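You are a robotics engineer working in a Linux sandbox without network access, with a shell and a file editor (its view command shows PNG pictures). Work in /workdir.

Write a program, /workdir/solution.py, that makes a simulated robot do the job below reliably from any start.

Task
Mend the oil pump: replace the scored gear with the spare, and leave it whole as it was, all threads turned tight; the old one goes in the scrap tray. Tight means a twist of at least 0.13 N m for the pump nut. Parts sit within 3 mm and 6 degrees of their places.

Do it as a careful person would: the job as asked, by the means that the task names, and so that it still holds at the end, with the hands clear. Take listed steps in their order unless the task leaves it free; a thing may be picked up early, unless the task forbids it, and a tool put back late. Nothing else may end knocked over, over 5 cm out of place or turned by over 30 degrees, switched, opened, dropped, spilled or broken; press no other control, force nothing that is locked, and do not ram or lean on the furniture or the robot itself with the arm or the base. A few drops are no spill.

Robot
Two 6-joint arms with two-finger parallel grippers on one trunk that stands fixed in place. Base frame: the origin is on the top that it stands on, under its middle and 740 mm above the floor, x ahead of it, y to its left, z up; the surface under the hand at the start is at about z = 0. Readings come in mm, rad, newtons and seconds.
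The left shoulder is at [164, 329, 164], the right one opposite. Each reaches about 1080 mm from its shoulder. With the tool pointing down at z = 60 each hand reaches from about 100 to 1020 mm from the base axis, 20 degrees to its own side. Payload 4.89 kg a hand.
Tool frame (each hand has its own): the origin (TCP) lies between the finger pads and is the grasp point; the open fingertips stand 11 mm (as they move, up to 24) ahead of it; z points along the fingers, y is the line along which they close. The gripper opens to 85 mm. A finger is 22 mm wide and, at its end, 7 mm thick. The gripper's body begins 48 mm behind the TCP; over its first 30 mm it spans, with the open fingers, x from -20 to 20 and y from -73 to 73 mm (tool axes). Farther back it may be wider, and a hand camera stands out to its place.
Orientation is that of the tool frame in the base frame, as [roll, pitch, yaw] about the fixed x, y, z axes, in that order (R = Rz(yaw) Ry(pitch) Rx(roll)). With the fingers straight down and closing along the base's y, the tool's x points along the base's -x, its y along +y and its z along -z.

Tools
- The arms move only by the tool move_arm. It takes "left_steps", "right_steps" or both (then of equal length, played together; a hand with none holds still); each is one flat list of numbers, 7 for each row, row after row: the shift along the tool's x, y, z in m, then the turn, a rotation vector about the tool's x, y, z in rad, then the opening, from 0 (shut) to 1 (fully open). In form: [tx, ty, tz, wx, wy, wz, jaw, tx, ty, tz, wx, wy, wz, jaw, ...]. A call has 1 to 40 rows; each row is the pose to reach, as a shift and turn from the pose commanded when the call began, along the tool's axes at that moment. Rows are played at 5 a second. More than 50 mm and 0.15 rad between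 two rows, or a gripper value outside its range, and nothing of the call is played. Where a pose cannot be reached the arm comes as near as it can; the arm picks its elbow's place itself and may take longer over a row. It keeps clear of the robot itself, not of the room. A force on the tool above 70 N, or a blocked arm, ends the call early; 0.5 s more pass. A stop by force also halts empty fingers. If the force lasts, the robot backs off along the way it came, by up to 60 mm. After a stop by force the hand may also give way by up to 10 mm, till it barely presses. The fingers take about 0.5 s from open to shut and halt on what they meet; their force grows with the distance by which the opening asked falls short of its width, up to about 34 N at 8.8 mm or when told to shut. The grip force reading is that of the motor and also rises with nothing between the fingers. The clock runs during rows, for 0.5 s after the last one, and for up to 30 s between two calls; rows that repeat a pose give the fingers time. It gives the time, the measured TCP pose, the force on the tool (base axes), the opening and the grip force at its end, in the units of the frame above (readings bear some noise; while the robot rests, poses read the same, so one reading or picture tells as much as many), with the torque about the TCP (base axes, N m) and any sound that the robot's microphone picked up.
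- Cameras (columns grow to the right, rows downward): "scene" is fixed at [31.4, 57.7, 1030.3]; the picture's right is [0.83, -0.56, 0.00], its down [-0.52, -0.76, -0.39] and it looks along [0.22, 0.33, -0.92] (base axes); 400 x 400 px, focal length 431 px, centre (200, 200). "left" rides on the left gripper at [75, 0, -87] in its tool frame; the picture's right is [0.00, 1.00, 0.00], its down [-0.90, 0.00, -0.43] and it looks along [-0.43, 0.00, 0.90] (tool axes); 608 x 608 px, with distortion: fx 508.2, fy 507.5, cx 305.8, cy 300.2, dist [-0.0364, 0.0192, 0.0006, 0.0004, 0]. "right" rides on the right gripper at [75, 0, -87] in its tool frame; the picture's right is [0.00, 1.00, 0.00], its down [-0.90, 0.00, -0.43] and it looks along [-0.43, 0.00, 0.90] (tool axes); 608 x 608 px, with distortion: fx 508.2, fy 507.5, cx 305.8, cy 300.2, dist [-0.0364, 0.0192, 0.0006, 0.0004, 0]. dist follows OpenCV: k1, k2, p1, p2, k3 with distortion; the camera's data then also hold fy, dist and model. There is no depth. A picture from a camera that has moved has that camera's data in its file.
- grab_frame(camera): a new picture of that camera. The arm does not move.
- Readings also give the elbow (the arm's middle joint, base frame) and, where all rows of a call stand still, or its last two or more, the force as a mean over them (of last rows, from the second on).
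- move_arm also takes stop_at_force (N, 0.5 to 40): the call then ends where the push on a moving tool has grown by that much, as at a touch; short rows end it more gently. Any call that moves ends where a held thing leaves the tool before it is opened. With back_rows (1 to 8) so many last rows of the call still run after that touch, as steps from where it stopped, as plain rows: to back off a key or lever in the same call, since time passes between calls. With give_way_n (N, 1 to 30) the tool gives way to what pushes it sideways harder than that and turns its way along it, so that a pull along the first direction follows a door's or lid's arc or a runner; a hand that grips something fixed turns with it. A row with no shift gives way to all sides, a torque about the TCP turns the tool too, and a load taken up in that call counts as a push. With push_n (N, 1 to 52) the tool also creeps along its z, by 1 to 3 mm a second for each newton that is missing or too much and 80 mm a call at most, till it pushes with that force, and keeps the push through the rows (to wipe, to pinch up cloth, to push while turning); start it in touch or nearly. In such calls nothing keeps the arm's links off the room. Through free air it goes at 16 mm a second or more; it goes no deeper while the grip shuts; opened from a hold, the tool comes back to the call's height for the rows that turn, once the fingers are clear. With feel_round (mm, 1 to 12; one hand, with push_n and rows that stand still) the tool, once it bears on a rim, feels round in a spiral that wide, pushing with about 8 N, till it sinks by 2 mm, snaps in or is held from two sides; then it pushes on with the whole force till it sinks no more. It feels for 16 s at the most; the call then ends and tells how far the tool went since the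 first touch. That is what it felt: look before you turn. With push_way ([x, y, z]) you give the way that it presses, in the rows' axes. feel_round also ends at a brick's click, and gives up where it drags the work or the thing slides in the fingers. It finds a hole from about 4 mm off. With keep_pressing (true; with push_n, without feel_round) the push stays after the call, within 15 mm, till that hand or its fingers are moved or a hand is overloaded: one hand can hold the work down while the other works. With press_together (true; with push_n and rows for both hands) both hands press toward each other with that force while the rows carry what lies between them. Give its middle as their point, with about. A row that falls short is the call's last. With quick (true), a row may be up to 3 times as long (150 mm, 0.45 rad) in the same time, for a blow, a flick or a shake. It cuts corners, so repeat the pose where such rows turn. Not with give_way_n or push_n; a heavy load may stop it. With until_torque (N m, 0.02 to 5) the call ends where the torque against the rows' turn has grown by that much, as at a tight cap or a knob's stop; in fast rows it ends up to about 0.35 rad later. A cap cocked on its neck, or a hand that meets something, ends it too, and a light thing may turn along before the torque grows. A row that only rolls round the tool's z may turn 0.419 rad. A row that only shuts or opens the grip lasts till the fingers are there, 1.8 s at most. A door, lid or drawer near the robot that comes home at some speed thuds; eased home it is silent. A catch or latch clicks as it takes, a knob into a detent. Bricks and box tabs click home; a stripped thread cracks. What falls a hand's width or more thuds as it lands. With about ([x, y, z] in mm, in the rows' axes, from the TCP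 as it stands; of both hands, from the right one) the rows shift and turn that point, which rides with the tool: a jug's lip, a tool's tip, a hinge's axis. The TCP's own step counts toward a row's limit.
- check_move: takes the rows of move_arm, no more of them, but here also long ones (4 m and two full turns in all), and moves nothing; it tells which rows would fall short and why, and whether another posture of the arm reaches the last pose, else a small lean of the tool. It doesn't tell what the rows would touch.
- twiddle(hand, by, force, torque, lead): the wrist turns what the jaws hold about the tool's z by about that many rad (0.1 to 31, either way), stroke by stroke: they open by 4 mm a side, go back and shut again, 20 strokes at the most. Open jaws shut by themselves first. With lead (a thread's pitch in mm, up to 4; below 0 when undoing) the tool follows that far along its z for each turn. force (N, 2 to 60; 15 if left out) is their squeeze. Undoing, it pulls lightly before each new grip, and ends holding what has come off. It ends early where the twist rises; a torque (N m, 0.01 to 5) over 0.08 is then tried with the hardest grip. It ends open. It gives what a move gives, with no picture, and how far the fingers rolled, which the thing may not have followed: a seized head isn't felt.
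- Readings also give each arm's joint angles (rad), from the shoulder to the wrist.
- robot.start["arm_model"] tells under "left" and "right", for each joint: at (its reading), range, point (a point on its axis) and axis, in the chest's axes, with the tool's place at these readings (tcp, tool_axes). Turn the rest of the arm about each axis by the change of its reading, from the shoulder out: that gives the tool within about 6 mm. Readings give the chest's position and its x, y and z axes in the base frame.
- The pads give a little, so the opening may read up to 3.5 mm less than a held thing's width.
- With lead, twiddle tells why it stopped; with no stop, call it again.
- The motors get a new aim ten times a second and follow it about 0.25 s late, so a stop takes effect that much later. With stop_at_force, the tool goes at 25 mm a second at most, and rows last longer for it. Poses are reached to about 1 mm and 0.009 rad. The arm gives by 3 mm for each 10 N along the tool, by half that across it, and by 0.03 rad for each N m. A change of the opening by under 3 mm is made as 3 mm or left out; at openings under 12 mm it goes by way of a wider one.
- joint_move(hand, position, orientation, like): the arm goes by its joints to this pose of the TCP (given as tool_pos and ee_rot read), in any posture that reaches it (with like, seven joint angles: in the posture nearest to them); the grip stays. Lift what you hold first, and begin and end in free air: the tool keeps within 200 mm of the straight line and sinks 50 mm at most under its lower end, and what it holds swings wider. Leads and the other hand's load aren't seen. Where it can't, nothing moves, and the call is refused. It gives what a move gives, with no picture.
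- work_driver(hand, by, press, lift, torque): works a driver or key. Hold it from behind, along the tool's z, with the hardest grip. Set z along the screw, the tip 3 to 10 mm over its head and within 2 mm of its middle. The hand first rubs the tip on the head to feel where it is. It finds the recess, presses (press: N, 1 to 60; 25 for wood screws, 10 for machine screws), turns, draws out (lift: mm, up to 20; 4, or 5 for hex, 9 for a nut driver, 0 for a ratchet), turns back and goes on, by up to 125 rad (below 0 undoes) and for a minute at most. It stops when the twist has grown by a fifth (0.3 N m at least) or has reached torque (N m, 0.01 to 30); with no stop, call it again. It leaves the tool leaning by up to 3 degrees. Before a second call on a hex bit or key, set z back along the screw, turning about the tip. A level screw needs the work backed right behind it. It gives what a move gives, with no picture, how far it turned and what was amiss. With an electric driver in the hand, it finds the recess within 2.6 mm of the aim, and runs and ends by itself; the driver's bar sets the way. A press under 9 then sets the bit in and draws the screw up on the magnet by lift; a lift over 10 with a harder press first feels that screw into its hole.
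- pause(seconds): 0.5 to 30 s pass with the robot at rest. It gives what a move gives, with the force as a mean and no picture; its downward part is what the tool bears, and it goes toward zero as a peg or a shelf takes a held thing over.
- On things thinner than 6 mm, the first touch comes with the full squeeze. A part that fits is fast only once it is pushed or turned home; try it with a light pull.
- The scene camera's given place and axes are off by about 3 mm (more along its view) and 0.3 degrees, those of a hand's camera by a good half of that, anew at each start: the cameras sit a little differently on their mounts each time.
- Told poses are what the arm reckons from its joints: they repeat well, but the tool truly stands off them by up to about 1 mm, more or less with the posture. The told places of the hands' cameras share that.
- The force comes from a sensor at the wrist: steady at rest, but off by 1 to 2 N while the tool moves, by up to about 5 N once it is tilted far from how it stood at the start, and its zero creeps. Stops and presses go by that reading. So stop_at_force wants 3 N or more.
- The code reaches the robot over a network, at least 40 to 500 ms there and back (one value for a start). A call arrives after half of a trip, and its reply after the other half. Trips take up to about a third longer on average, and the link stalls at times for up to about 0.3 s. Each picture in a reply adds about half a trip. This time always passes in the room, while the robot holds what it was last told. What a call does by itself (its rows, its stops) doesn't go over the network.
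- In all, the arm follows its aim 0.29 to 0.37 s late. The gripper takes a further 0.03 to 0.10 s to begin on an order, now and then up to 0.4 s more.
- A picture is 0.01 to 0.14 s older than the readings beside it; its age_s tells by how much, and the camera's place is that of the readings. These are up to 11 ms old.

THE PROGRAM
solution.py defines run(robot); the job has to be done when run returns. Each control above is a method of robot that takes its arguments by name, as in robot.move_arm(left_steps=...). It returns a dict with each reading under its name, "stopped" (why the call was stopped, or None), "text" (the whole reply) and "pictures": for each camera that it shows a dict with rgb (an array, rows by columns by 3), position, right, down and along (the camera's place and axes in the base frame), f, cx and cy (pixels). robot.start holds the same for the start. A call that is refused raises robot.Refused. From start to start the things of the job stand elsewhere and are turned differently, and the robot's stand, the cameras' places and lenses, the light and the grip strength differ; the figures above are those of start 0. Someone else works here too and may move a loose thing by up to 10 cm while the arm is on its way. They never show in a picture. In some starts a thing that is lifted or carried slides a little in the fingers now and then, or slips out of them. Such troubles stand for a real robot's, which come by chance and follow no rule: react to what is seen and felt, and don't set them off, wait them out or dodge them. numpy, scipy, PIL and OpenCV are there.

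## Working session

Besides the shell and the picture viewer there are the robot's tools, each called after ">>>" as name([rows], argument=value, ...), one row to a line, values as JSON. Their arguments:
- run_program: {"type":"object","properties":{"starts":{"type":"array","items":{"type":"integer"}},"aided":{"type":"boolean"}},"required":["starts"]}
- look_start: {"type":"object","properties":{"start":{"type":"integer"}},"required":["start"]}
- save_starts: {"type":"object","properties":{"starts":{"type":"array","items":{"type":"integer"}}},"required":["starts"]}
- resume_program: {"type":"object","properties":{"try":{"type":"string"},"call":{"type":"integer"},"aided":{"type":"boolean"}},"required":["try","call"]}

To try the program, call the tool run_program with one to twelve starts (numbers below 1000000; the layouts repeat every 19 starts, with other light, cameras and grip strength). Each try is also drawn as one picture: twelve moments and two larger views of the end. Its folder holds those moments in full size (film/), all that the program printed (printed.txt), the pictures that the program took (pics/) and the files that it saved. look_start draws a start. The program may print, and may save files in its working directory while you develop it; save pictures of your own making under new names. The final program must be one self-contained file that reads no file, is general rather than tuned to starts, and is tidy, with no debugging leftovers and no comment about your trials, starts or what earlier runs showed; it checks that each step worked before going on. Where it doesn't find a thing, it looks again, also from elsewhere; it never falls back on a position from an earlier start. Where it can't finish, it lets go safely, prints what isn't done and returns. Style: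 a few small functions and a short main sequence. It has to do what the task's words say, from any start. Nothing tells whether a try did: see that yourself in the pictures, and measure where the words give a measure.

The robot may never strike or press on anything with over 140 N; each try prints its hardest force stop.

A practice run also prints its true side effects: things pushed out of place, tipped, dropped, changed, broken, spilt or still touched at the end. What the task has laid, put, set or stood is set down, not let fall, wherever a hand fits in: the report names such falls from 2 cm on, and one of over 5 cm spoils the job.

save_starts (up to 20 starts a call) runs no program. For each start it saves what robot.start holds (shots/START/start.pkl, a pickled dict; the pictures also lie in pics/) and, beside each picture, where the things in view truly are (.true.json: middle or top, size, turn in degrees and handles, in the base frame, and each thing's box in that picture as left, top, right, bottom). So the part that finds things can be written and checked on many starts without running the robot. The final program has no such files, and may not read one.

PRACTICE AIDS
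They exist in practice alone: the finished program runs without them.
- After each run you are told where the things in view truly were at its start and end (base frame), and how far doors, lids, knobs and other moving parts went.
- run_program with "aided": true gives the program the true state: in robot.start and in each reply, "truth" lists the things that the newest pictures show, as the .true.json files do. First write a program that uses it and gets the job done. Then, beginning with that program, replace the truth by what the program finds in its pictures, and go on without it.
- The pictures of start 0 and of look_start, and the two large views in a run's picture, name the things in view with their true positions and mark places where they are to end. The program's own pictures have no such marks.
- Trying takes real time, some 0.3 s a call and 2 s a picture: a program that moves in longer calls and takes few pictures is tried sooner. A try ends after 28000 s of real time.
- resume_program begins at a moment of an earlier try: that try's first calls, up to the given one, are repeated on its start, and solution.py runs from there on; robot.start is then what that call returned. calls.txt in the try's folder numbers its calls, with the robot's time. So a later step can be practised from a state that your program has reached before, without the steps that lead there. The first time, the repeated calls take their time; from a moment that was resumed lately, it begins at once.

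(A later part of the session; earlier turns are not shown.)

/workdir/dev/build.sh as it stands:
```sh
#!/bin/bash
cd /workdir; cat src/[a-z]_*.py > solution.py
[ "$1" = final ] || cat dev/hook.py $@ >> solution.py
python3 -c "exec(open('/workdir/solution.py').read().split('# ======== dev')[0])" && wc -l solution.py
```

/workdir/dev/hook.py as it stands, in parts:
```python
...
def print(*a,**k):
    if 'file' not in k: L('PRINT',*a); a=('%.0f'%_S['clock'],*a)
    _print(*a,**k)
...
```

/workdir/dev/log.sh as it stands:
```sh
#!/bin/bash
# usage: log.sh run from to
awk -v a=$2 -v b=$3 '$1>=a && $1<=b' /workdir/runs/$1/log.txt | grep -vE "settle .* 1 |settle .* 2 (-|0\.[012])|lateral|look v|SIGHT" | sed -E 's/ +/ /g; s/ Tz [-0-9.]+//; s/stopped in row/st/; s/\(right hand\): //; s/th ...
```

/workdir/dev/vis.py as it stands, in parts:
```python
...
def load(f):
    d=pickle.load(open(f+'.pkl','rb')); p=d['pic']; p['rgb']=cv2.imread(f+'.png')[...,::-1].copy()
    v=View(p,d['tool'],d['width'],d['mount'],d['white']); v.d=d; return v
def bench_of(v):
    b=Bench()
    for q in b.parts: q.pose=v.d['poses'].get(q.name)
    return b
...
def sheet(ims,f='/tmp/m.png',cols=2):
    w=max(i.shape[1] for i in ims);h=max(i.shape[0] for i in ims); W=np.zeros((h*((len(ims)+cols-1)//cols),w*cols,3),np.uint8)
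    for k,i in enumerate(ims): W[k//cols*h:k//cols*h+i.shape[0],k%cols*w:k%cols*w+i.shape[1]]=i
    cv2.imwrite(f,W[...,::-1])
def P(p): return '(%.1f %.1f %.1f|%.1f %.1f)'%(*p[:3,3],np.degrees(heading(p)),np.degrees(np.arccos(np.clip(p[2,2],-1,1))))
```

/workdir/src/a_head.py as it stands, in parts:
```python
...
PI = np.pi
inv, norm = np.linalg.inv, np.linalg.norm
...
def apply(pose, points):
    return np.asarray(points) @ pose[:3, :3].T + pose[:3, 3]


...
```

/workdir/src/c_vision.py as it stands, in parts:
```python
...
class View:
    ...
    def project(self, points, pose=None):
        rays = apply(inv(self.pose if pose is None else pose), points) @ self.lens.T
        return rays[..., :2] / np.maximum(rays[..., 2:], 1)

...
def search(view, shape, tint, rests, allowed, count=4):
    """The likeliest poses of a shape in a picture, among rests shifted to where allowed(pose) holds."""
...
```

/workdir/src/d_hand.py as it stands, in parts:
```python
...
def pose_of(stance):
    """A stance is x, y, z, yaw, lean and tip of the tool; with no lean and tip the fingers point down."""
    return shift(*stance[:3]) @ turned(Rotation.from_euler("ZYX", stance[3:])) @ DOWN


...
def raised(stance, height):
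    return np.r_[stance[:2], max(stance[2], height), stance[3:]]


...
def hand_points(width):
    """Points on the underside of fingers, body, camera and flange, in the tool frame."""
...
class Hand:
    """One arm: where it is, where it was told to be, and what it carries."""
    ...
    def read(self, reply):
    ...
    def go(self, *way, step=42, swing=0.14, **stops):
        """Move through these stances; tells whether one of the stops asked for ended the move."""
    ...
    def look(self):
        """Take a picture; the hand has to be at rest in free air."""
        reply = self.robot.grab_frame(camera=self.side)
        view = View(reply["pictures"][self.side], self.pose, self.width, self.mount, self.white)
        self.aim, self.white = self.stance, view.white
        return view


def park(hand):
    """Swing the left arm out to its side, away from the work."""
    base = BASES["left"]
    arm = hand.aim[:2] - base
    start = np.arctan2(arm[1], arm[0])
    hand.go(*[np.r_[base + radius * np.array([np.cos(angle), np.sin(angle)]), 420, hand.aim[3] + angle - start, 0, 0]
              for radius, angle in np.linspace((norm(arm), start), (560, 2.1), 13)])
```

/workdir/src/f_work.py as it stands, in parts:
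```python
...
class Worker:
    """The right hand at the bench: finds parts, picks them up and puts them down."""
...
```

```bash
cd /workdir && grep -n "met something" runs/018_start4/log.txt | cut -c1-80; t=$(grep -m1 "met something" runs/018_start4/log.txt | awk '{print int($1)}'); dev/log.sh 018_start4 $((t-75)) $((t+110)) 190 | grep -v "settle .* 2 0.[34]" | head -120
```

```text
620: 429.7 #252 PRINT Trouble: the fingers met something on their way to the sec
641: 453.3 #268 PRINT Trouble: the fingers met something on their way to the sec
662: 476.6 #284 PRINT Trouble: the fingers met something on their way to the sec
 354.2 #208 move 6 (284.6 -64.5 120.5) y0.51 w 85.3 F (-0.1 -0.9 -0.9) 
 355.9 #210 move 4 (259.5 -20.7 120.1) y0.51 w 85.3 F (-0.1 0.0 -0.4) 
 355.9 #211 INSPECT second nut True (274.5 -42.7 7.4|-34.8 24.3) T pump nut (272 -42 8) yaw -150.0 tilt 0 d=(-0.3 -1.9 6.2) cpu 8.1
 355.9 #211 PRINT Trouble: the hand has no room at the second nut
 365.6 #212 move 2 (259.2 -21.1 169.8) y0.51 w 85.3 F (0.0 -0.7 -1.2) 
 366.8 #213 move 2 (259.4 -21.0 169.8) y0.51 w 85.3 F (0.0 -0.4 -1.1) 
 369.8 #215 move 10 (291.3 159.2 419.8) y0.06 w 85.3 F (0.1 1.5 -1.9) 
 369.8 #217 choose 11 (271.65 -43.92 120.00 0.51 -0.00 0.00) w 85.0 cost 0.0 cpu 0.0
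 373.1 #218 move 11 (282.0 -65.7 123.8) y0.51 w 85.3 F (-0.5 -0.7 -1.0) 
 374.2 #219 move 2 (282.1 -65.2 120.1) y0.51 w 85.3 F (-0.5 -0.3 -0.3) 
 375.9 #221 move 4 (259.4 -22.2 120.3) y0.51 w 85.3 F (0.0 -0.6 -0.7) 
 375.9 #222 INSPECT second nut False (274.5 -42.7 7.4|-34.8 24.3) T pump nut (272 -42 8) yaw -150.0 tilt 0 d=(-0.3 -1.9 6.2) cpu 4.7
 381.7 #223 move 2 (259.5 -22.3 120.4) y0.51 w 85.3 F (0.0 -0.6 -1.0) 
 384.8 #225 move 11 (289.4 159.1 420.1) y0.05 w 85.3 F (0.5 0.9 -2.1) 
 384.8 #227 check right hand would fall short: row 2 (row 2: joint 3 at its end (1 is at the shoulder); short by 5.0 mm and 0.0 rad; another posture of the arm reaches the last pose)
 387.0 #229 move 6 (300.3 21.0 360.0) y0.05 w 85.3 F (0.7 1.7 -2.0) 
 387.0 #230 CAND second nut (193.7 -169.0 -0.0|12.0 0.0) (271.2 -41.7 -0.0|-30.0 0.0) (312.1 252.0 15.1|156.0 180.0) cpu 2.5
 387.0 #231 choose 11 (193.72 -169.00 120.00 0.51 -0.00 0.00) w 85.0 cost 0.0 cpu 0.0
 392.7 #232 move 10 (205.8 -190.9 123.8) y0.51 w 85.3 F (0.1 0.0 -0.9) 
 393.8 #233 move 2 (205.7 -190.4 120.2) y0.51 w 85.3 F (-0.3 -0.7 -1.3) 
 395.5 #235 move 4 (181.1 -148.0 119.9) y0.51 w 85.3 F (0.5 -1.2 -0.7) 
 395.5 #236 INSPECT second nut False None cpu 5.4
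 395.5 #237 choose 11 (271.21 -41.75 120.00 0.51 -0.00 0.00) w 85.0 cost 0.0 cpu 0.0
 403.0 #238 move 6 (284.1 -62.7 120.6) y0.51 w 85.3 F (-0.3 -1.0 -0.7) 
 404.7 #240 move 4 (258.6 -20.5 120.0) y0.51 w 85.3 F (-0.2 -0.8 -0.9) 
 404.7 #241 INSPECT second nut False None cpu 8.0
 404.7 #242 choose 11 (312.14 252.00 120.00 0.51 -0.00 0.00) w 85.0 cost 0.0 cpu 0.0
 415.4 #243 move 9 (324.2 230.1 120.0) y0.51 w 85.3 F (0.0 -1.5 -0.5) 
 417.1 #245 move 4 (300.0 273.5 120.4) y0.51 w 85.3 F (-0.6 -1.2 -1.8) 
 417.1 #246 settle second nut 2 0.63 (313.9 259.4 9.9|90.0 99.5)
 417.1 #246 settle second nut 2 0.63 (313.8 259.4 9.9|93.9 99.8)
 417.1 #246 INSPECT second nut True (313.8 259.4 9.9|93.9 99.8) T pump nut (314 253 9) yaw -2.0 tilt 99 d=(-0.9 -0.9 -0.4) cpu 1.7
 417.1 #247 choose 208 (313.09 245.67 27.54 -1.67 0.30 -0.03) w 19 cost 5.4 cpu 0.1
 424.4 #248 move 20 (313.2 229.8 81.8) y-1.68 w 36.0 F (0.6 0.3 -0.5) 
 425.5 #249 move 2 (313.0 229.7 80.3) y-1.68 w 36.0 F (0.1 0.5 -0.2) 
 426.7 #251 move 1 (312.0 231.9 70.2) y-1.70 w 36.0 F (0.5 0.0 -0.3) 
 429.7 #252 move 13 {'stop_at_force': 7} (313.1 242.9 36.1) y-1.70 w 36.0 F (0.2 1.2 -0.2) st 12 touch
 429.7 #252 PRINT Trouble: the fingers met something on their way to the second nut
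 431.3 #253 move 4 (311.8 242.1 170.0) y-1.70 w 36.0 F (0.9 0.4 -0.8) 
 432.8 #254 move 2 (312.1 242.2 170.2) y-1.70 w 84.7 F (0.7 0.3 -0.7) 
 436.9 #256 move 16 (287.8 158.4 419.6) y0.05 w 84.7 F (0.8 0.9 -2.5) 
 436.9 #258 choose 11 (312.57 251.86 120.00 0.51 -0.00 0.00) w 85.0 cost 0.0 cpu 0.0
 439.9 #259 move 10 (325.4 229.5 120.1) y0.51 w 84.7 F (-0.7 -1.2 -1.4) 
 441.6 #261 move 4 (300.3 274.1 119.5) y0.51 w 84.7 F (0.1 -0.8 -1.0) 
 441.6 #262 settle second nut 2 0.69 (313.9 259.5 10.2|94.2 100.1)
 441.6 #262 settle second nut 2 0.69 (313.8 259.6 10.4|93.4 100.9)
 441.6 #262 INSPECT second nut True (313.8 259.6 10.4|93.4 100.9) T pump nut (314 253 9) yaw -2.0 tilt 99 d=(-0.9 -0.7 0.0) cpu 0.5
 441.6 #263 choose 208 (313.04 245.87 27.91 -1.68 0.30 -0.03) w 19 cost 7.4 cpu 0.1
 447.7 #264 move 20 (312.9 229.0 83.0) y-1.70 w 36.0 F (-0.7 0.3 -1.0) 
 448.8 #265 move 2 (312.7 228.9 80.8) y-1.70 w 36.0 F (0.6 0.6 -0.8) 
 450.0 #267 move 1 (312.3 232.4 71.7) y-1.71 w 36.0 F (0.3 0.8 -0.7) 
 453.3 #268 move 13 {'stop_at_force': 7} (312.5 244.5 33.4) y-1.71 w 36.0 F (0.6 0.8 -1.2) st 13 touch
 453.3 #268 PRINT Trouble: the fingers met something on their way to the second nut
 454.8 #269 move 4 (312.0 243.5 169.9) y-1.71 w 36.0 F (0.3 -0.1 -1.2) 
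 456.4 #270 move 2 (311.9 243.5 170.0) y-1.71 w 85.3 F (0.2 0.0 -1.2) 
 460.4 #272 move 16 (289.5 157.0 419.0) y0.05 w 85.3 F (-0.5 1.0 -2.2) 
 460.4 #274 choose 11 (312.54 251.90 120.00 0.51 -0.00 0.00) w 85.0 cost 0.0 cpu 0.0
 463.5 #275 move 10 (325.8 230.3 120.6) y0.51 w 85.3 F (0.1 -0.9 -0.4) 
 465.2 #277 move 4 (300.5 273.6 120.4) y0.51 w 85.3 F (0.2 -1.5 -0.9) 
 465.2 #278 settle second nut 2 0.65 (313.8 259.4 10.4|92.5 100.9)
 465.2 #278 settle second nut 2 0.65 (313.7 259.8 11.0|90.0 104.1)
 465.2 #278 INSPECT second nut True (313.7 259.8 11.0|90.0 104.1) T pump nut (314 253 9) yaw -2.0 tilt 99 d=(-0.8 -0.5 0.1) cpu 0.5
 465.2 #279 choose 208 (313.04 246.12 28.03 -1.64 0.30 -0.02) w 19 cost 9.5 cpu 0.1
 471.2 #280 move 20 (313.5 230.0 87.6) y-1.66 w 36.0 F (0.6 0.7 -0.9) 
 472.4 #281 move 2 (313.8 230.2 80.5) y-1.66 w 36.0 F (0.6 0.3 -1.4) 
 473.6 #283 move 1 (311.5 232.7 70.6) y-1.70 w 36.0 F (0.0 0.4 -0.7) 
 476.6 #284 move 12 {'stop_at_force': 7} (311.9 243.5 36.9) y-1.70 w 36.0 F (0.7 1.1 -0.9) st 12 touch
 476.6 #284 PRINT Trouble: the fingers met something on their way to the second nut
 478.1 #285 move 4 (311.8 243.2 169.9) y-1.70 w 36.0 F (0.3 -0.6 -1.4) 
 479.6 #286 move 2 (311.8 243.3 170.1) y-1.70 w 85.3 F (0.5 -0.5 -1.5) 
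 483.7 #288 move 16 (290.6 159.7 419.5) y0.06 w 85.3 F (-0.1 1.2 -2.5) 
 483.7 #290 choose 11 (312.92 252.77 120.00 0.51 -0.00 0.00) w 85.0 cost 0.0 cpu 0.0
 486.8 #291 move 10 (325.8 230.6 120.4) y0.51 w 85.3 F (-0.4 -0.8 -0.8) 
 488.5 #293 move 4 (301.0 274.8 120.2) y0.51 w 85.3 F (0.0 -0.2 -1.3) 
 488.5 #294 settle second nut 2 0.64 (313.4 260.0 11.0|91.3 104.8)
 488.5 #294 settle second nut 2 0.64 (313.4 260.0 11.0|92.0 104.9)
 488.5 #294 INSPECT second nut True (313.4 260.0 11.0|92.0 104.9) T pump nut (314 253 9) yaw -2.0 tilt 99 d=(-1.1 -0.2 0.1) cpu 0.5
 488.5 #295 choose 208 (313.00 246.42 27.93 -1.64 0.30 -0.03) w 19 cost 9.5 cpu 0.1
 494.5 #296 move 20 (313.8 230.1 88.2) y-1.66 w 36.4 F (0.6 0.2 -1.1) 
 495.6 #297 move 2 (313.7 230.0 80.5) y-1.66 w 36.4 F (0.4 0.5 -0.5) 
 496.8 #299 move 1 (311.9 232.5 71.5) y-1.70 w 36.4 F (0.0 -0.2 -0.5) 
 500.2 #300 move 13 {'stop_at_force': 7} (312.2 245.6 28.8) y-1.70 w 36.4 F (1.5 1.6 1.6) 
 501.5 #301 move 2 (312.3 246.1 28.6) y-1.70 w 20.7 F (0.0 1.7 2.2) 
 501.5 #301 PICK second nut (313.6 259.8 11.0|89.6 104.9) T pump nut (314 253 9) yaw -2.0 tilt 99 d=(-1.2 -0.4 0.1) w 20.7
 501.5 #302 choose 66 (181.56 221.94 47.85 0.00 -0.95 -0.00) w 20.7 cost 1.2 cpu 0.0
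 504.2 #303 move 9 {'stop_at_force': 20} (312.1 245.7 70.9) y-1.70 w 20.7 F (0.4 0.2 -1.9) 
 509.6 #304 move 23 (181.1 222.3 70.6) y0.07 w 20.7 F (0.1 -3.5 0.4) 
 511.1 #305 move 4 {'stop_at_force': 7} (181.3 222.2 52.8) y0.07 w 20.7 F (-0.2 -4.2 0.7) 
 514.0 #306 move 11 {'stop_at_force': 4} (181.3 222.3 41.7) y0.07 w 20.7 F (-0.3 -3.7 0.6) 
 514.0 #306 PUT (193.6 222.2 23.1|-0.5 33.4) short -6.1
 515.4 #307 move 2 (181.3 222.3 41.6) y0.07 w 38.1 F (-0.3 -3.9 0.7) 
 516.5 #308 move 2 (181.4 222.2 91.2) y0.07 w 38.1 F (-0.1 -3.5 0.7) 
 516.5 #309 choose 11 (197.78 222.26 120.00 0.51 -0.00 0.00) w 85.0 cost 0.0 cpu 0.0
 520.4 #310 move 13 (209.3 200.0 120.6) y0.50 w 85.3 F (0.0 -0.9 -1.4) 
 522.1 #312 move 4 (185.1 244.4 118.7) y0.51 w 85.3 F (0.1 -1.7 -1.7) 
 522.1 #313 settle second nut 2 0.77 (187.4 221.2 -0.8|0.3 0.8)
 522.1 #313 INSPECT second nut True (187.4 221.2 0.0|0.3 0.0) T pump nut (188 222 8) yaw 59.0 tilt 0 d=(-0.6 -0.8 -0.5) cpu 0.9
 522.1 #314 choose 6 (187.42 221.16 28.30 0.53 -0.00 0.00) w 17 cost 0.0 cpu 0.0
 525.1 #315 move 4 (187.1 221.5 83.6) y0.53 w 34.0 F (1.0 -0.3 -1.1) 
 526.2 #317 move 1 (187.9 220.6 73.2) y0.53 w 34.0 F (0.4 -0.7 -0.5) 
 529.4 #318 move 12 {'stop_at_force': 7} (188.3 221.2 28.7) y0.53 w 34.0 F (-0.4 -0.7 -0.6) 
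 531.0 #319 move 2 (188.2 221.2 28.6) y0.53 w 17.3 F (-0.2 -0.5 -0.4) 
 531.0 #319 PICK second nut (187.5 221.2 0.0|0.1 0.0) T pump nut (188 222 8) yaw 59.0 tilt 0 d=(-0.5 -0.8 -0.5) w 17.3
 532.3 #320 move 2 (188.2 221.2 28.6) y0.53 w 34.3 F (-0.4 -0.7 -0.6) 
 533.5 #321 move 2 (188.2 221.0 78.1) y0.53 w 34.3 F (0.4 0.0 -0.8) 
 533.5 #321 STEP set_aside end plate
 535.0 #322 move 2 (188.3 221.0 78.0) y0.53 w 85.3 F (0.2 -0.3 -1.5) 
 538.0 #324 move 10 (292.1 159.1 419.3) y0.05 w 85.3 F (0.4 1.2 -2.8) 
 538.0 #326 choose 11 (299.33 104.10 231.98 0.51 -0.00 0.00) w 85.0 cost 0.0 cpu 0.0
```

```bash
cd /workdir && awk '$1>=488 && $1<=502' runs/018_start4/log.txt | grep "look v"; python3 - <<'E'
exec(open('dev/vis.py').read())
import re
ns=[re.search(r'look (v\d+)',l).group(1) for l in open('runs/018_start4/log.txt') if 'look v' in l and 486<=float(l.split()[0])<=502]
ims=[]
for n in ns:
    v=load('runs/018_start4/'+n); ims.append(np.clip(v.image*1.2,0,255).astype(np.uint8))
sheet(ims,cols=3)
E
```

```text
 488.5 #294     look v048
 495.6 #298     look v049
```

View /tmp/m.png

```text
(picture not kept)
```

```bash
cd /workdir && python3 - <<'E'
exec(open('dev/vis.py').read())
v=load('runs/018_start4/v049'); b=bench_of(v)
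print(P(b.body.pose), P(b.plate.pose))
for st in ([313.1,242.9,36.1,-1.67,0.3,-0.03],[312.5,244.5,33.4,-1.68,0.3,-0.03],[312.2,245.6,28.8,-1.64,0.3,-0.03]):
    T=pose_of(np.array(st)); print(st)
    for name,part in (('body',b.body),('plate',b.plate)):
        c=apply(inv(T)@part.pose,part.shape.cloud)
        for z0 in range(-110,30,10):
            s=c[(c[:,2]>=z0)&(c[:,2]<z0+10)&(np.abs(c[:,1])<45)]
            if len(s): k=s[:,0].argmax(); print('  ',name,z0,np.round(s[k],1))
    print('  lowest hand point',apply(T,hand_points(36))[:,2].min().round(1))
E
awk '$1>=500 && $1<=505' runs/018_start4/log.txt | cut -c1-200; grep -n "" runs/018_start4/calls.txt | sed -n '250,254p;298,303p' | cut -c1-260
```

```text
(299.3 104.1 -0.0|90.2 0.0) (299.3 104.1 71.0|90.2 0.0)
[313.1, 242.9, 36.1, -1.67, 0.3, -0.03]
   body -110 [-169.4    3.4 -109.5]
   body -100 [-170.8   30.3  -90.3]
   body -90 [-53.2 -10.5 -82.2]
   body -80 [-53.6  -8.  -79.6]
   body -70 [-56.9  -8.3 -69.4]
   body -60 [-51.3  -4.3 -52.3]
   body -50 [-52.4  -5.1 -48.7]
   body -40 [-55.4   1.2 -39.1]
   body -30 [-58.2   1.5 -29.9]
   body -20 [-61.8   1.8 -18.4]
   body -10 [-64.6   2.1  -9.3]
   body 0 [-49.6  34.4   9.5]
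   body 10 [-42.2  39.   17.5]
   body 20 [-43.4  40.4  21.6]
   plate -110 [-131.1    9.1 -100.1]
   plate -100 [-98.8   5.8 -90. ]
   plate -90 [-90.4  -3.1 -85.5]
   plate -80 [-67.4  19.4 -70.6]
   plate -70 [-48.2  -4.1 -62.5]
   plate -60 [-49.2  -5.4 -58.9]
  lowest hand point 10.4
[312.5, 244.5, 33.4, -1.68, 0.3, -0.03]
   body -110 [-170.9    6.1 -109.7]
   body -100 [-162.6   32.3  -90.7]
   body -90 [-53.9  -9.1 -85.3]
   body -80 [-55.2  -6.5 -79.8]
   body -70 [-58.8  -6.1 -68.4]
   body -60 [-52.   -3.  -55.4]
   body -50 [-53.9   2.3 -49. ]
   body -40 [-56.7   2.6 -39.8]
   body -30 [-60.2  -3.1 -28.9]
   body -20 [-63.1   3.2 -19.2]
   body -10 [-66.4  -2.5  -8.8]
   body 0 [-45.9  31.5   9. ]
   body 10 [-42.5  40.   14.5]
   body 20 [-44.2  40.2  20.1]
   plate -110 [-122.5    2.7 -100.1]
   plate -100 [-92.   -2.6 -90.5]
   plate -90 [-88.7  23.3 -80.1]
   plate -80 [-57.5  16.2 -70.2]
   plate -70 [-48.8  -2.8 -65.6]
   plate -60 [-51.1  -4.  -58.2]
  lowest hand point 7.7
[312.2, 245.6, 28.8, -1.64, 0.3, -0.03]
   body -110 [-172.5   -2.3 -108.5]
   body -100 [-53.6  -7.7 -90.1]
   body -90 [-53.3 -11.9 -89.9]
   body -80 [-56.4  -9.7 -79.4]
   body -70 [-51.7  -2.4 -60.1]
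   body -60 [-51.5  -5.4 -60. ]
   body -50 [-55.1   0.1 -49.1]
   body -40 [-57.9  -5.7 -39.2]
   body -30 [-61.5  -5.3 -27.8]
   body -20 [-64.1  -5.1 -19.2]
   body -10 [-56.1  26.2  -0. ]
   body 0 [-43.7  38.8   9.4]
   body 10 [-44.   40.1  10.6]
   plate -110 [-108.3    0.6 -100.4]
   plate -100 [-90.6  -7.6 -93.1]
   plate -90 [-74.1  18.2 -80.2]
   plate -80 [-48.4  -7.2 -70.2]
   plate -70 [-48.8  -6.5 -68.5]
   plate -60 [-51.5  -6.9 -59.9]
  lowest hand point 3.1
 500.2 #300        move 13 {'stop_at_force': 7} (312.2 245.6 28.8) y-1.70 w 36.4 F (1.5 1.6 1.6) Tz 0.06 
 501.5 #301        move 2  (312.3 246.1 28.6) y-1.70 w 20.7 F (0.0 1.7 2.2) Tz 0.04 
 501.5 #301   PICK second nut (313.6 259.8 11.0|89.6 104.9) T pump nut (314 253 9) yaw -2.0 tilt 99 d=(-1.2 -0.4 0.1) w 20.7
 501.5 #302     choose 66 (181.56 221.94 47.85 0.00 -0.95 -0.00) w 20.7 cost 1.2 cpu 0.0
 504.2 #303        move 9 {'stop_at_force': 20} (312.1 245.7 70.9) y-1.70 w 20.7 F (0.4 0.2 -1.9) Tz 0.01 
250:250 425.6 s grab_frame
251:251 426.7 s move_arm
252:252 429.7 s move_arm
253:253 431.3 s move_arm
254:254 432.8 s move_arm
298:298 495.7 s grab_frame
299:299 496.8 s move_arm
300:300 500.2 s move_arm
301:301 501.5 s move_arm
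302:302 501.6 s check_move
303:303 504.2 s move_arm
```

```bash
cd /workdir && ls runs/018_start4 | grep -v "^v[0-9]" ; ls runs/018_start4/film; python3 -c "
from PIL import Image
import glob
for f in sorted(glob.glob('runs/018_start4/film/*'))[:14]: print(f, Image.open(f).size)"
```

```text
calls.txt
film
film.png
log.txt
pics
printed.txt
solution.py
00_0s.png
01_46s.png
02_85s.png
03_128s.png
04_181s.png
05_250s.png
06_309s.png
07_437s.png
08_603s.png
09_747s.png
10_902s.png
11_1004s.png
runs/018_start4/film/00_0s.png (640, 400)
runs/018_start4/film/01_46s.png (640, 400)
runs/018_start4/film/02_85s.png (640, 400)
runs/018_start4/film/03_128s.png (640, 400)
runs/018_start4/film/04_181s.png (640, 400)
runs/018_start4/film/05_250s.png (640, 400)
runs/018_start4/film/06_309s.png (640, 400)
runs/018_start4/film/07_437s.png (640, 400)
runs/018_start4/film/08_603s.png (640, 400)
runs/018_start4/film/09_747s.png (640, 400)
runs/018_start4/film/10_902s.png (640, 400)
runs/018_start4/film/11_1004s.png (640, 400)
```

```bash
cd /workdir && python3 -c "
import cv2,numpy as np
fs=['02_85s','05_250s','08_603s','10_902s']
ims=[cv2.resize(cv2.imread('runs/018_start4/film/%s.png'%f),None,fx=1.4,fy=1.4,interpolation=cv2.INTER_CUBIC) for f in fs]
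cv2.imwrite('/tmp/m.png',np.vstack([np.hstack(ims[:2]),np.hstack(ims[2:])]))"
```

```text
(no output)
```

View /tmp/m.png

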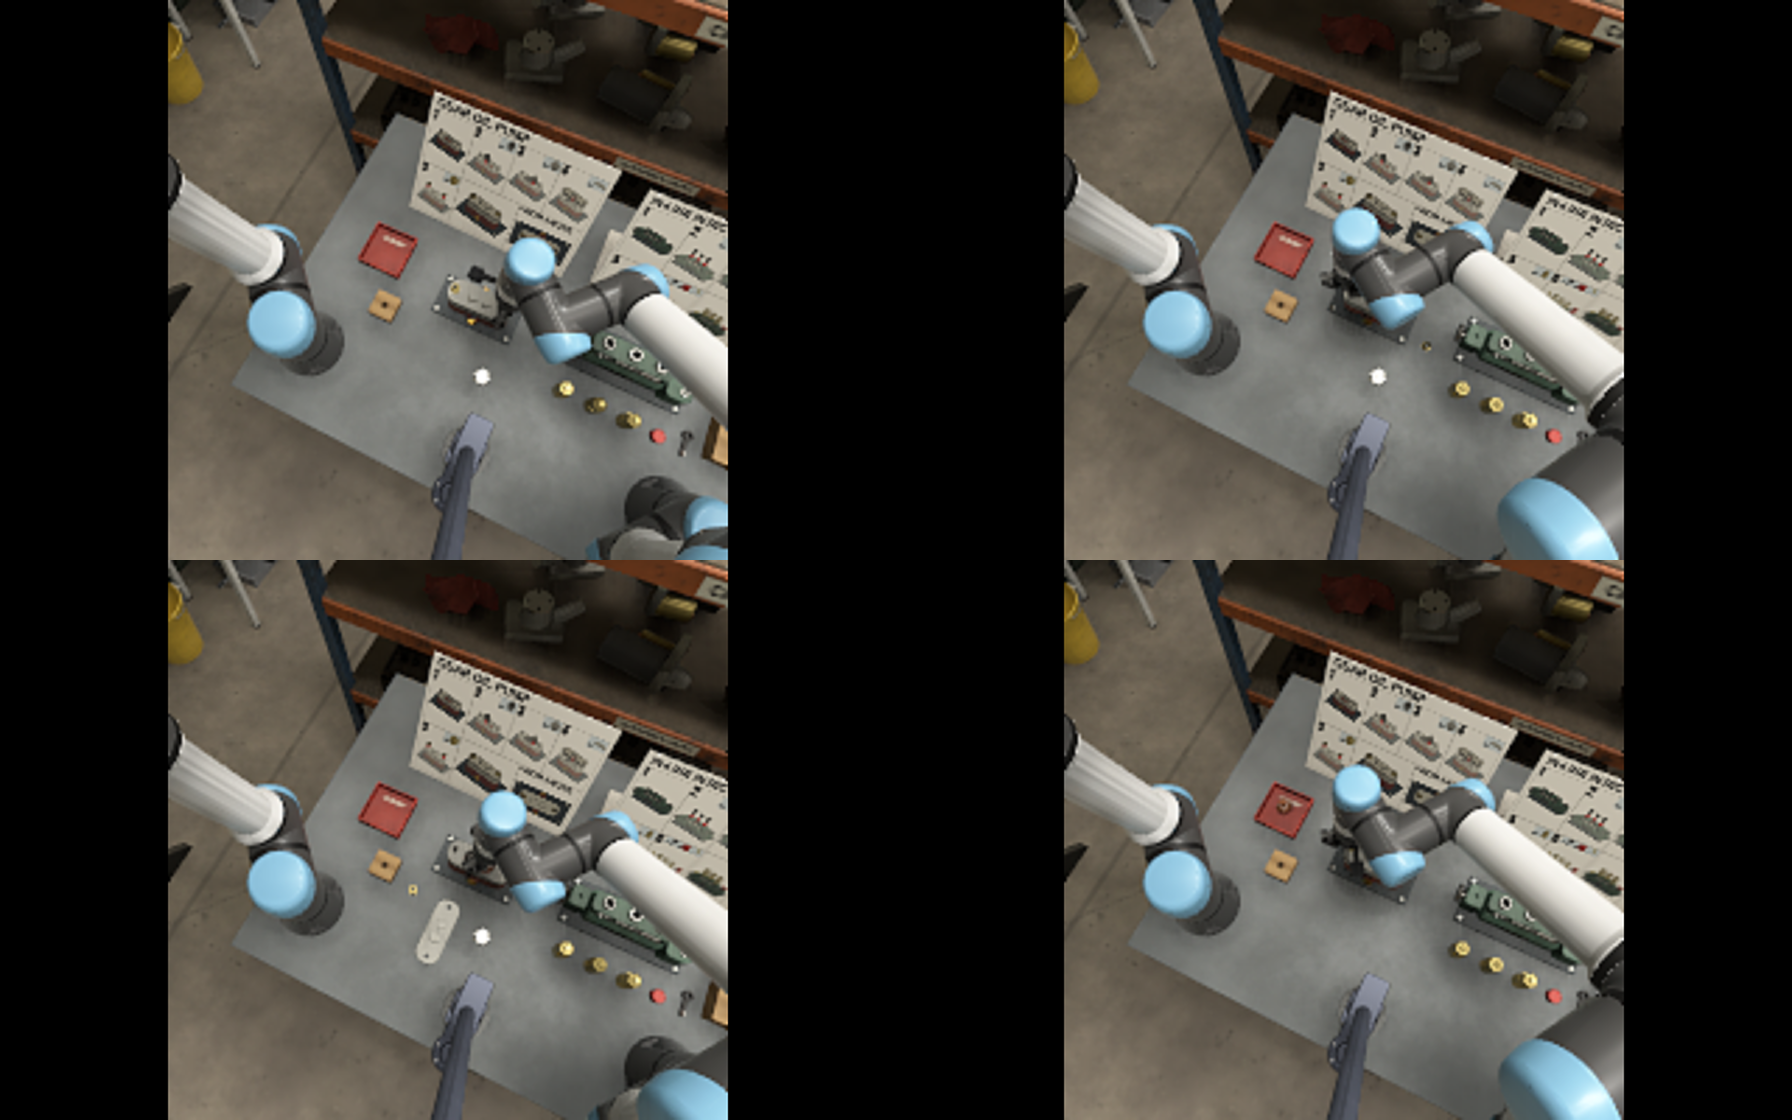

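```bash
cd /workdir && cat > dev/e11.py <<'E'
def _run(robot):
    left=Hand(robot,'left'); w=Worker(robot); h=w.hand
    h.jaw=36
    h.go(np.r_[300,-20,330,0,0,0],np.r_[300,-20,200,0,0,0],np.r_[300,-20,200,0,0,0])
    left.go(np.r_[300,420,380,-PI/2,0,0],np.r_[300,270,290,-PI/2,-1.1,0],np.r_[300,270,290,-PI/2,-1.1,0])
    for k,yaw in enumerate((0,PI/2)):
        s=np.r_[300,-20,200,yaw,0,0]; h.go(s,s)
        v=left.look(); pickle.dump(dict(tool=h.pose),open('tool%d.pkl'%k,'wb'))
    left.go(np.r_[300,420,380,-PI/2,0,0]); park(left)
    for jaw,lean in ((36,0),(36,0.3),(36,-0.3),(36,0.7),(20,0.3),(56,0.5)):
        h.jaw=jaw
        h.go(raised(h.aim,150),np.r_[200,-60,150,0,lean,0],np.r_[200,-60,42,0,lean,0])
        h.go(np.r_[200,-60,15,0,lean,0],step=1,stop_at_force=4)
        print(jaw,lean,'touch z',h.stance[2].round(1),'push',h.push,'model low',apply(h.pose,hand_points(jaw))[:,2].min().round(1))
    h.go(raised(h.aim,150))
E
dev/build.sh dev/e11.py
```

```text
1313 solution.py
```

>>> run_program(starts=[0])

```text
start 0: the program ran to its end; ended at 16 s after 7 calls; force stops 0; side effects: none; picture: runs/019_start0/film.png
truly, at the start (base frame, mm): pump end plate middle [300.0, 105.0, 81.0], turned -90.0 degrees; pump nut middle [300.0, 165.0, 90.0], turned -90.0 degrees; pump nut middle [300.0, 45.0, 90.0], turned -90.0 degrees; scrap tray top [340.0, 365.0, 4.0], turned -90.0 degrees; leaflet middle [571.0, 225.0, 133.0], turned -86.0 degrees; scrap tray middle [340.0, 365.0, 13.0], turned -90.0 degrees
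truly, at the end (base frame, mm): spare middle [92.0, 253.0, 29.0], turned 96.0 degrees; pump end plate middle [300.0, 105.0, 81.0], turned -90.0 degrees; pump nut middle [300.0, 165.0, 90.0], turned -90.0 degrees; pump nut middle [300.0, 45.0, 90.0], turned -90.0 degrees; scrap tray top [340.0, 365.0, 4.0], turned -90.0 degrees; outlet holder middle [205.0, -140.0, 40.0], turned -90.0 degrees; outlet holder middle [205.0, -215.0, 40.0], turned -90.0 degrees; gear block middle [210.0, 305.0, 12.0], turned -90.0 degrees; scrap tray middle [340.0, 365.0, 13.0], turned -90.0 degrees; outlet holder middle [205.0, -290.0, 40.0], turned -90.0 degrees; leaflet middle [571.0, 225.0, 133.0], turned -86.0 degrees; leaflet middle [539.0, -325.0, 133.0], turned -90.0 degrees; breather cap middle [205.0, -365.0, 10.0], turned -90.0 degrees
16 Traceback (most recent call last):
  File "solution.py", line 1297, in run
    try: _run(_Robot(robot))
         ~~~~^^^^^^^^^^^^^^^
  File "solution.py", line 1307, in _run
    left.go(np.r_[300,420,380,-PI/2,0,0]); park(left)
    ~~~~~~~^^^^^^^^^^^^^^^^^^^^^^^^^^^^^^
  File "solution.py", line 1266, in _go2
    r=_go(h,*way,**k)
  File "solution.py", line 520, in go
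    raise OutOfReach("the arm does not reach there")
<run_path>.OutOfReach: the arm does not reach there
```

```bash
cd /workdir && cat runs/019_start0/log.txt | cut -c1-250; python3 - <<'E'
exec(open('dev/vis.py').read())
ims=[]
for k in range(2):
    v=load('runs/019_start0/v00%d'%(k+1)); T=pickle.load(open('runs/019_start0/tool%d.pkl'%k,'rb'))['tool']
    im=cv2.resize(np.clip(v.image*1.3,0,255).astype(np.uint8),None,fx=1.5,fy=1.5,interpolation=cv2.INTER_CUBIC)
    for a in range(-100,101,20):
        for z in range(-240,41,20):
            p=(a,0,z) if k==0 else (0,a,z)
            u=(v.project(apply(T,p))+0.5)*1.5-0.5
            cv2.circle(im,(int(u[0]),int(u[1])),3 if (a==0 and z==0) else 1,(255,0,0) if a and z%100 else (0,255,0),-1)
    ims.append(im)
sheet(ims)
E
```

```text
   2.6 #1        move 9  (300.2 -20.5 199.6) y0.00 w 36.0 F (0.6 0.5 0.8) Tz 0.0 
   7.6 #2        move 0  (300.1 -20.5 199.8) y0.00 w 36.0 F (0.5 0.5 0.6) Tz -0.01 
   8.9 #3        move 2  (300.1 -20.5 199.7) y0.00 w 36.0 F (0.6 0.4 0.9) Tz 0.0 
   8.9 #4     look v001
  12.6 #5        move 13  (300.1 -20.5 200.0) y1.57 w 36.0 F (0.3 -0.3 0.4) Tz 0.02 
  12.6 #6     look v002
  16.2 #7        move 0  (300.1 -20.6 200.1) y1.57 w 36.0 F (0.2 -0.4 0.3) Tz 0.01  left hand out of reach, approached as far as the arm can: row 12 (row 12: joint 6 at its end (1 is at the shoulder); short by 4.0 mm and 0.122 rad)
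  16.2 #7 PRINT Traceback (most recent call last):
  File "solution.py", line 1297, in run
    try: _run(_Robot(robot))
         ~~~~^^^^^^^^^^^^^^^
  File "solution.py", line 1307, in _run
    left.go(np.r_[300,420,380,-PI/2,0,0]); park(left)
    ~~~~~~~^^^^^^^^^^^^^^^^^^^^^^^^^^^^^^
  File "solution.py", line 1266, in _go2
    r=_go(h,*way,**k)
  File "solution.py", line 520, in go
    raise OutOfReach("the arm does not reach there")
<run_path>.OutOfReach: the arm does not reach there
```

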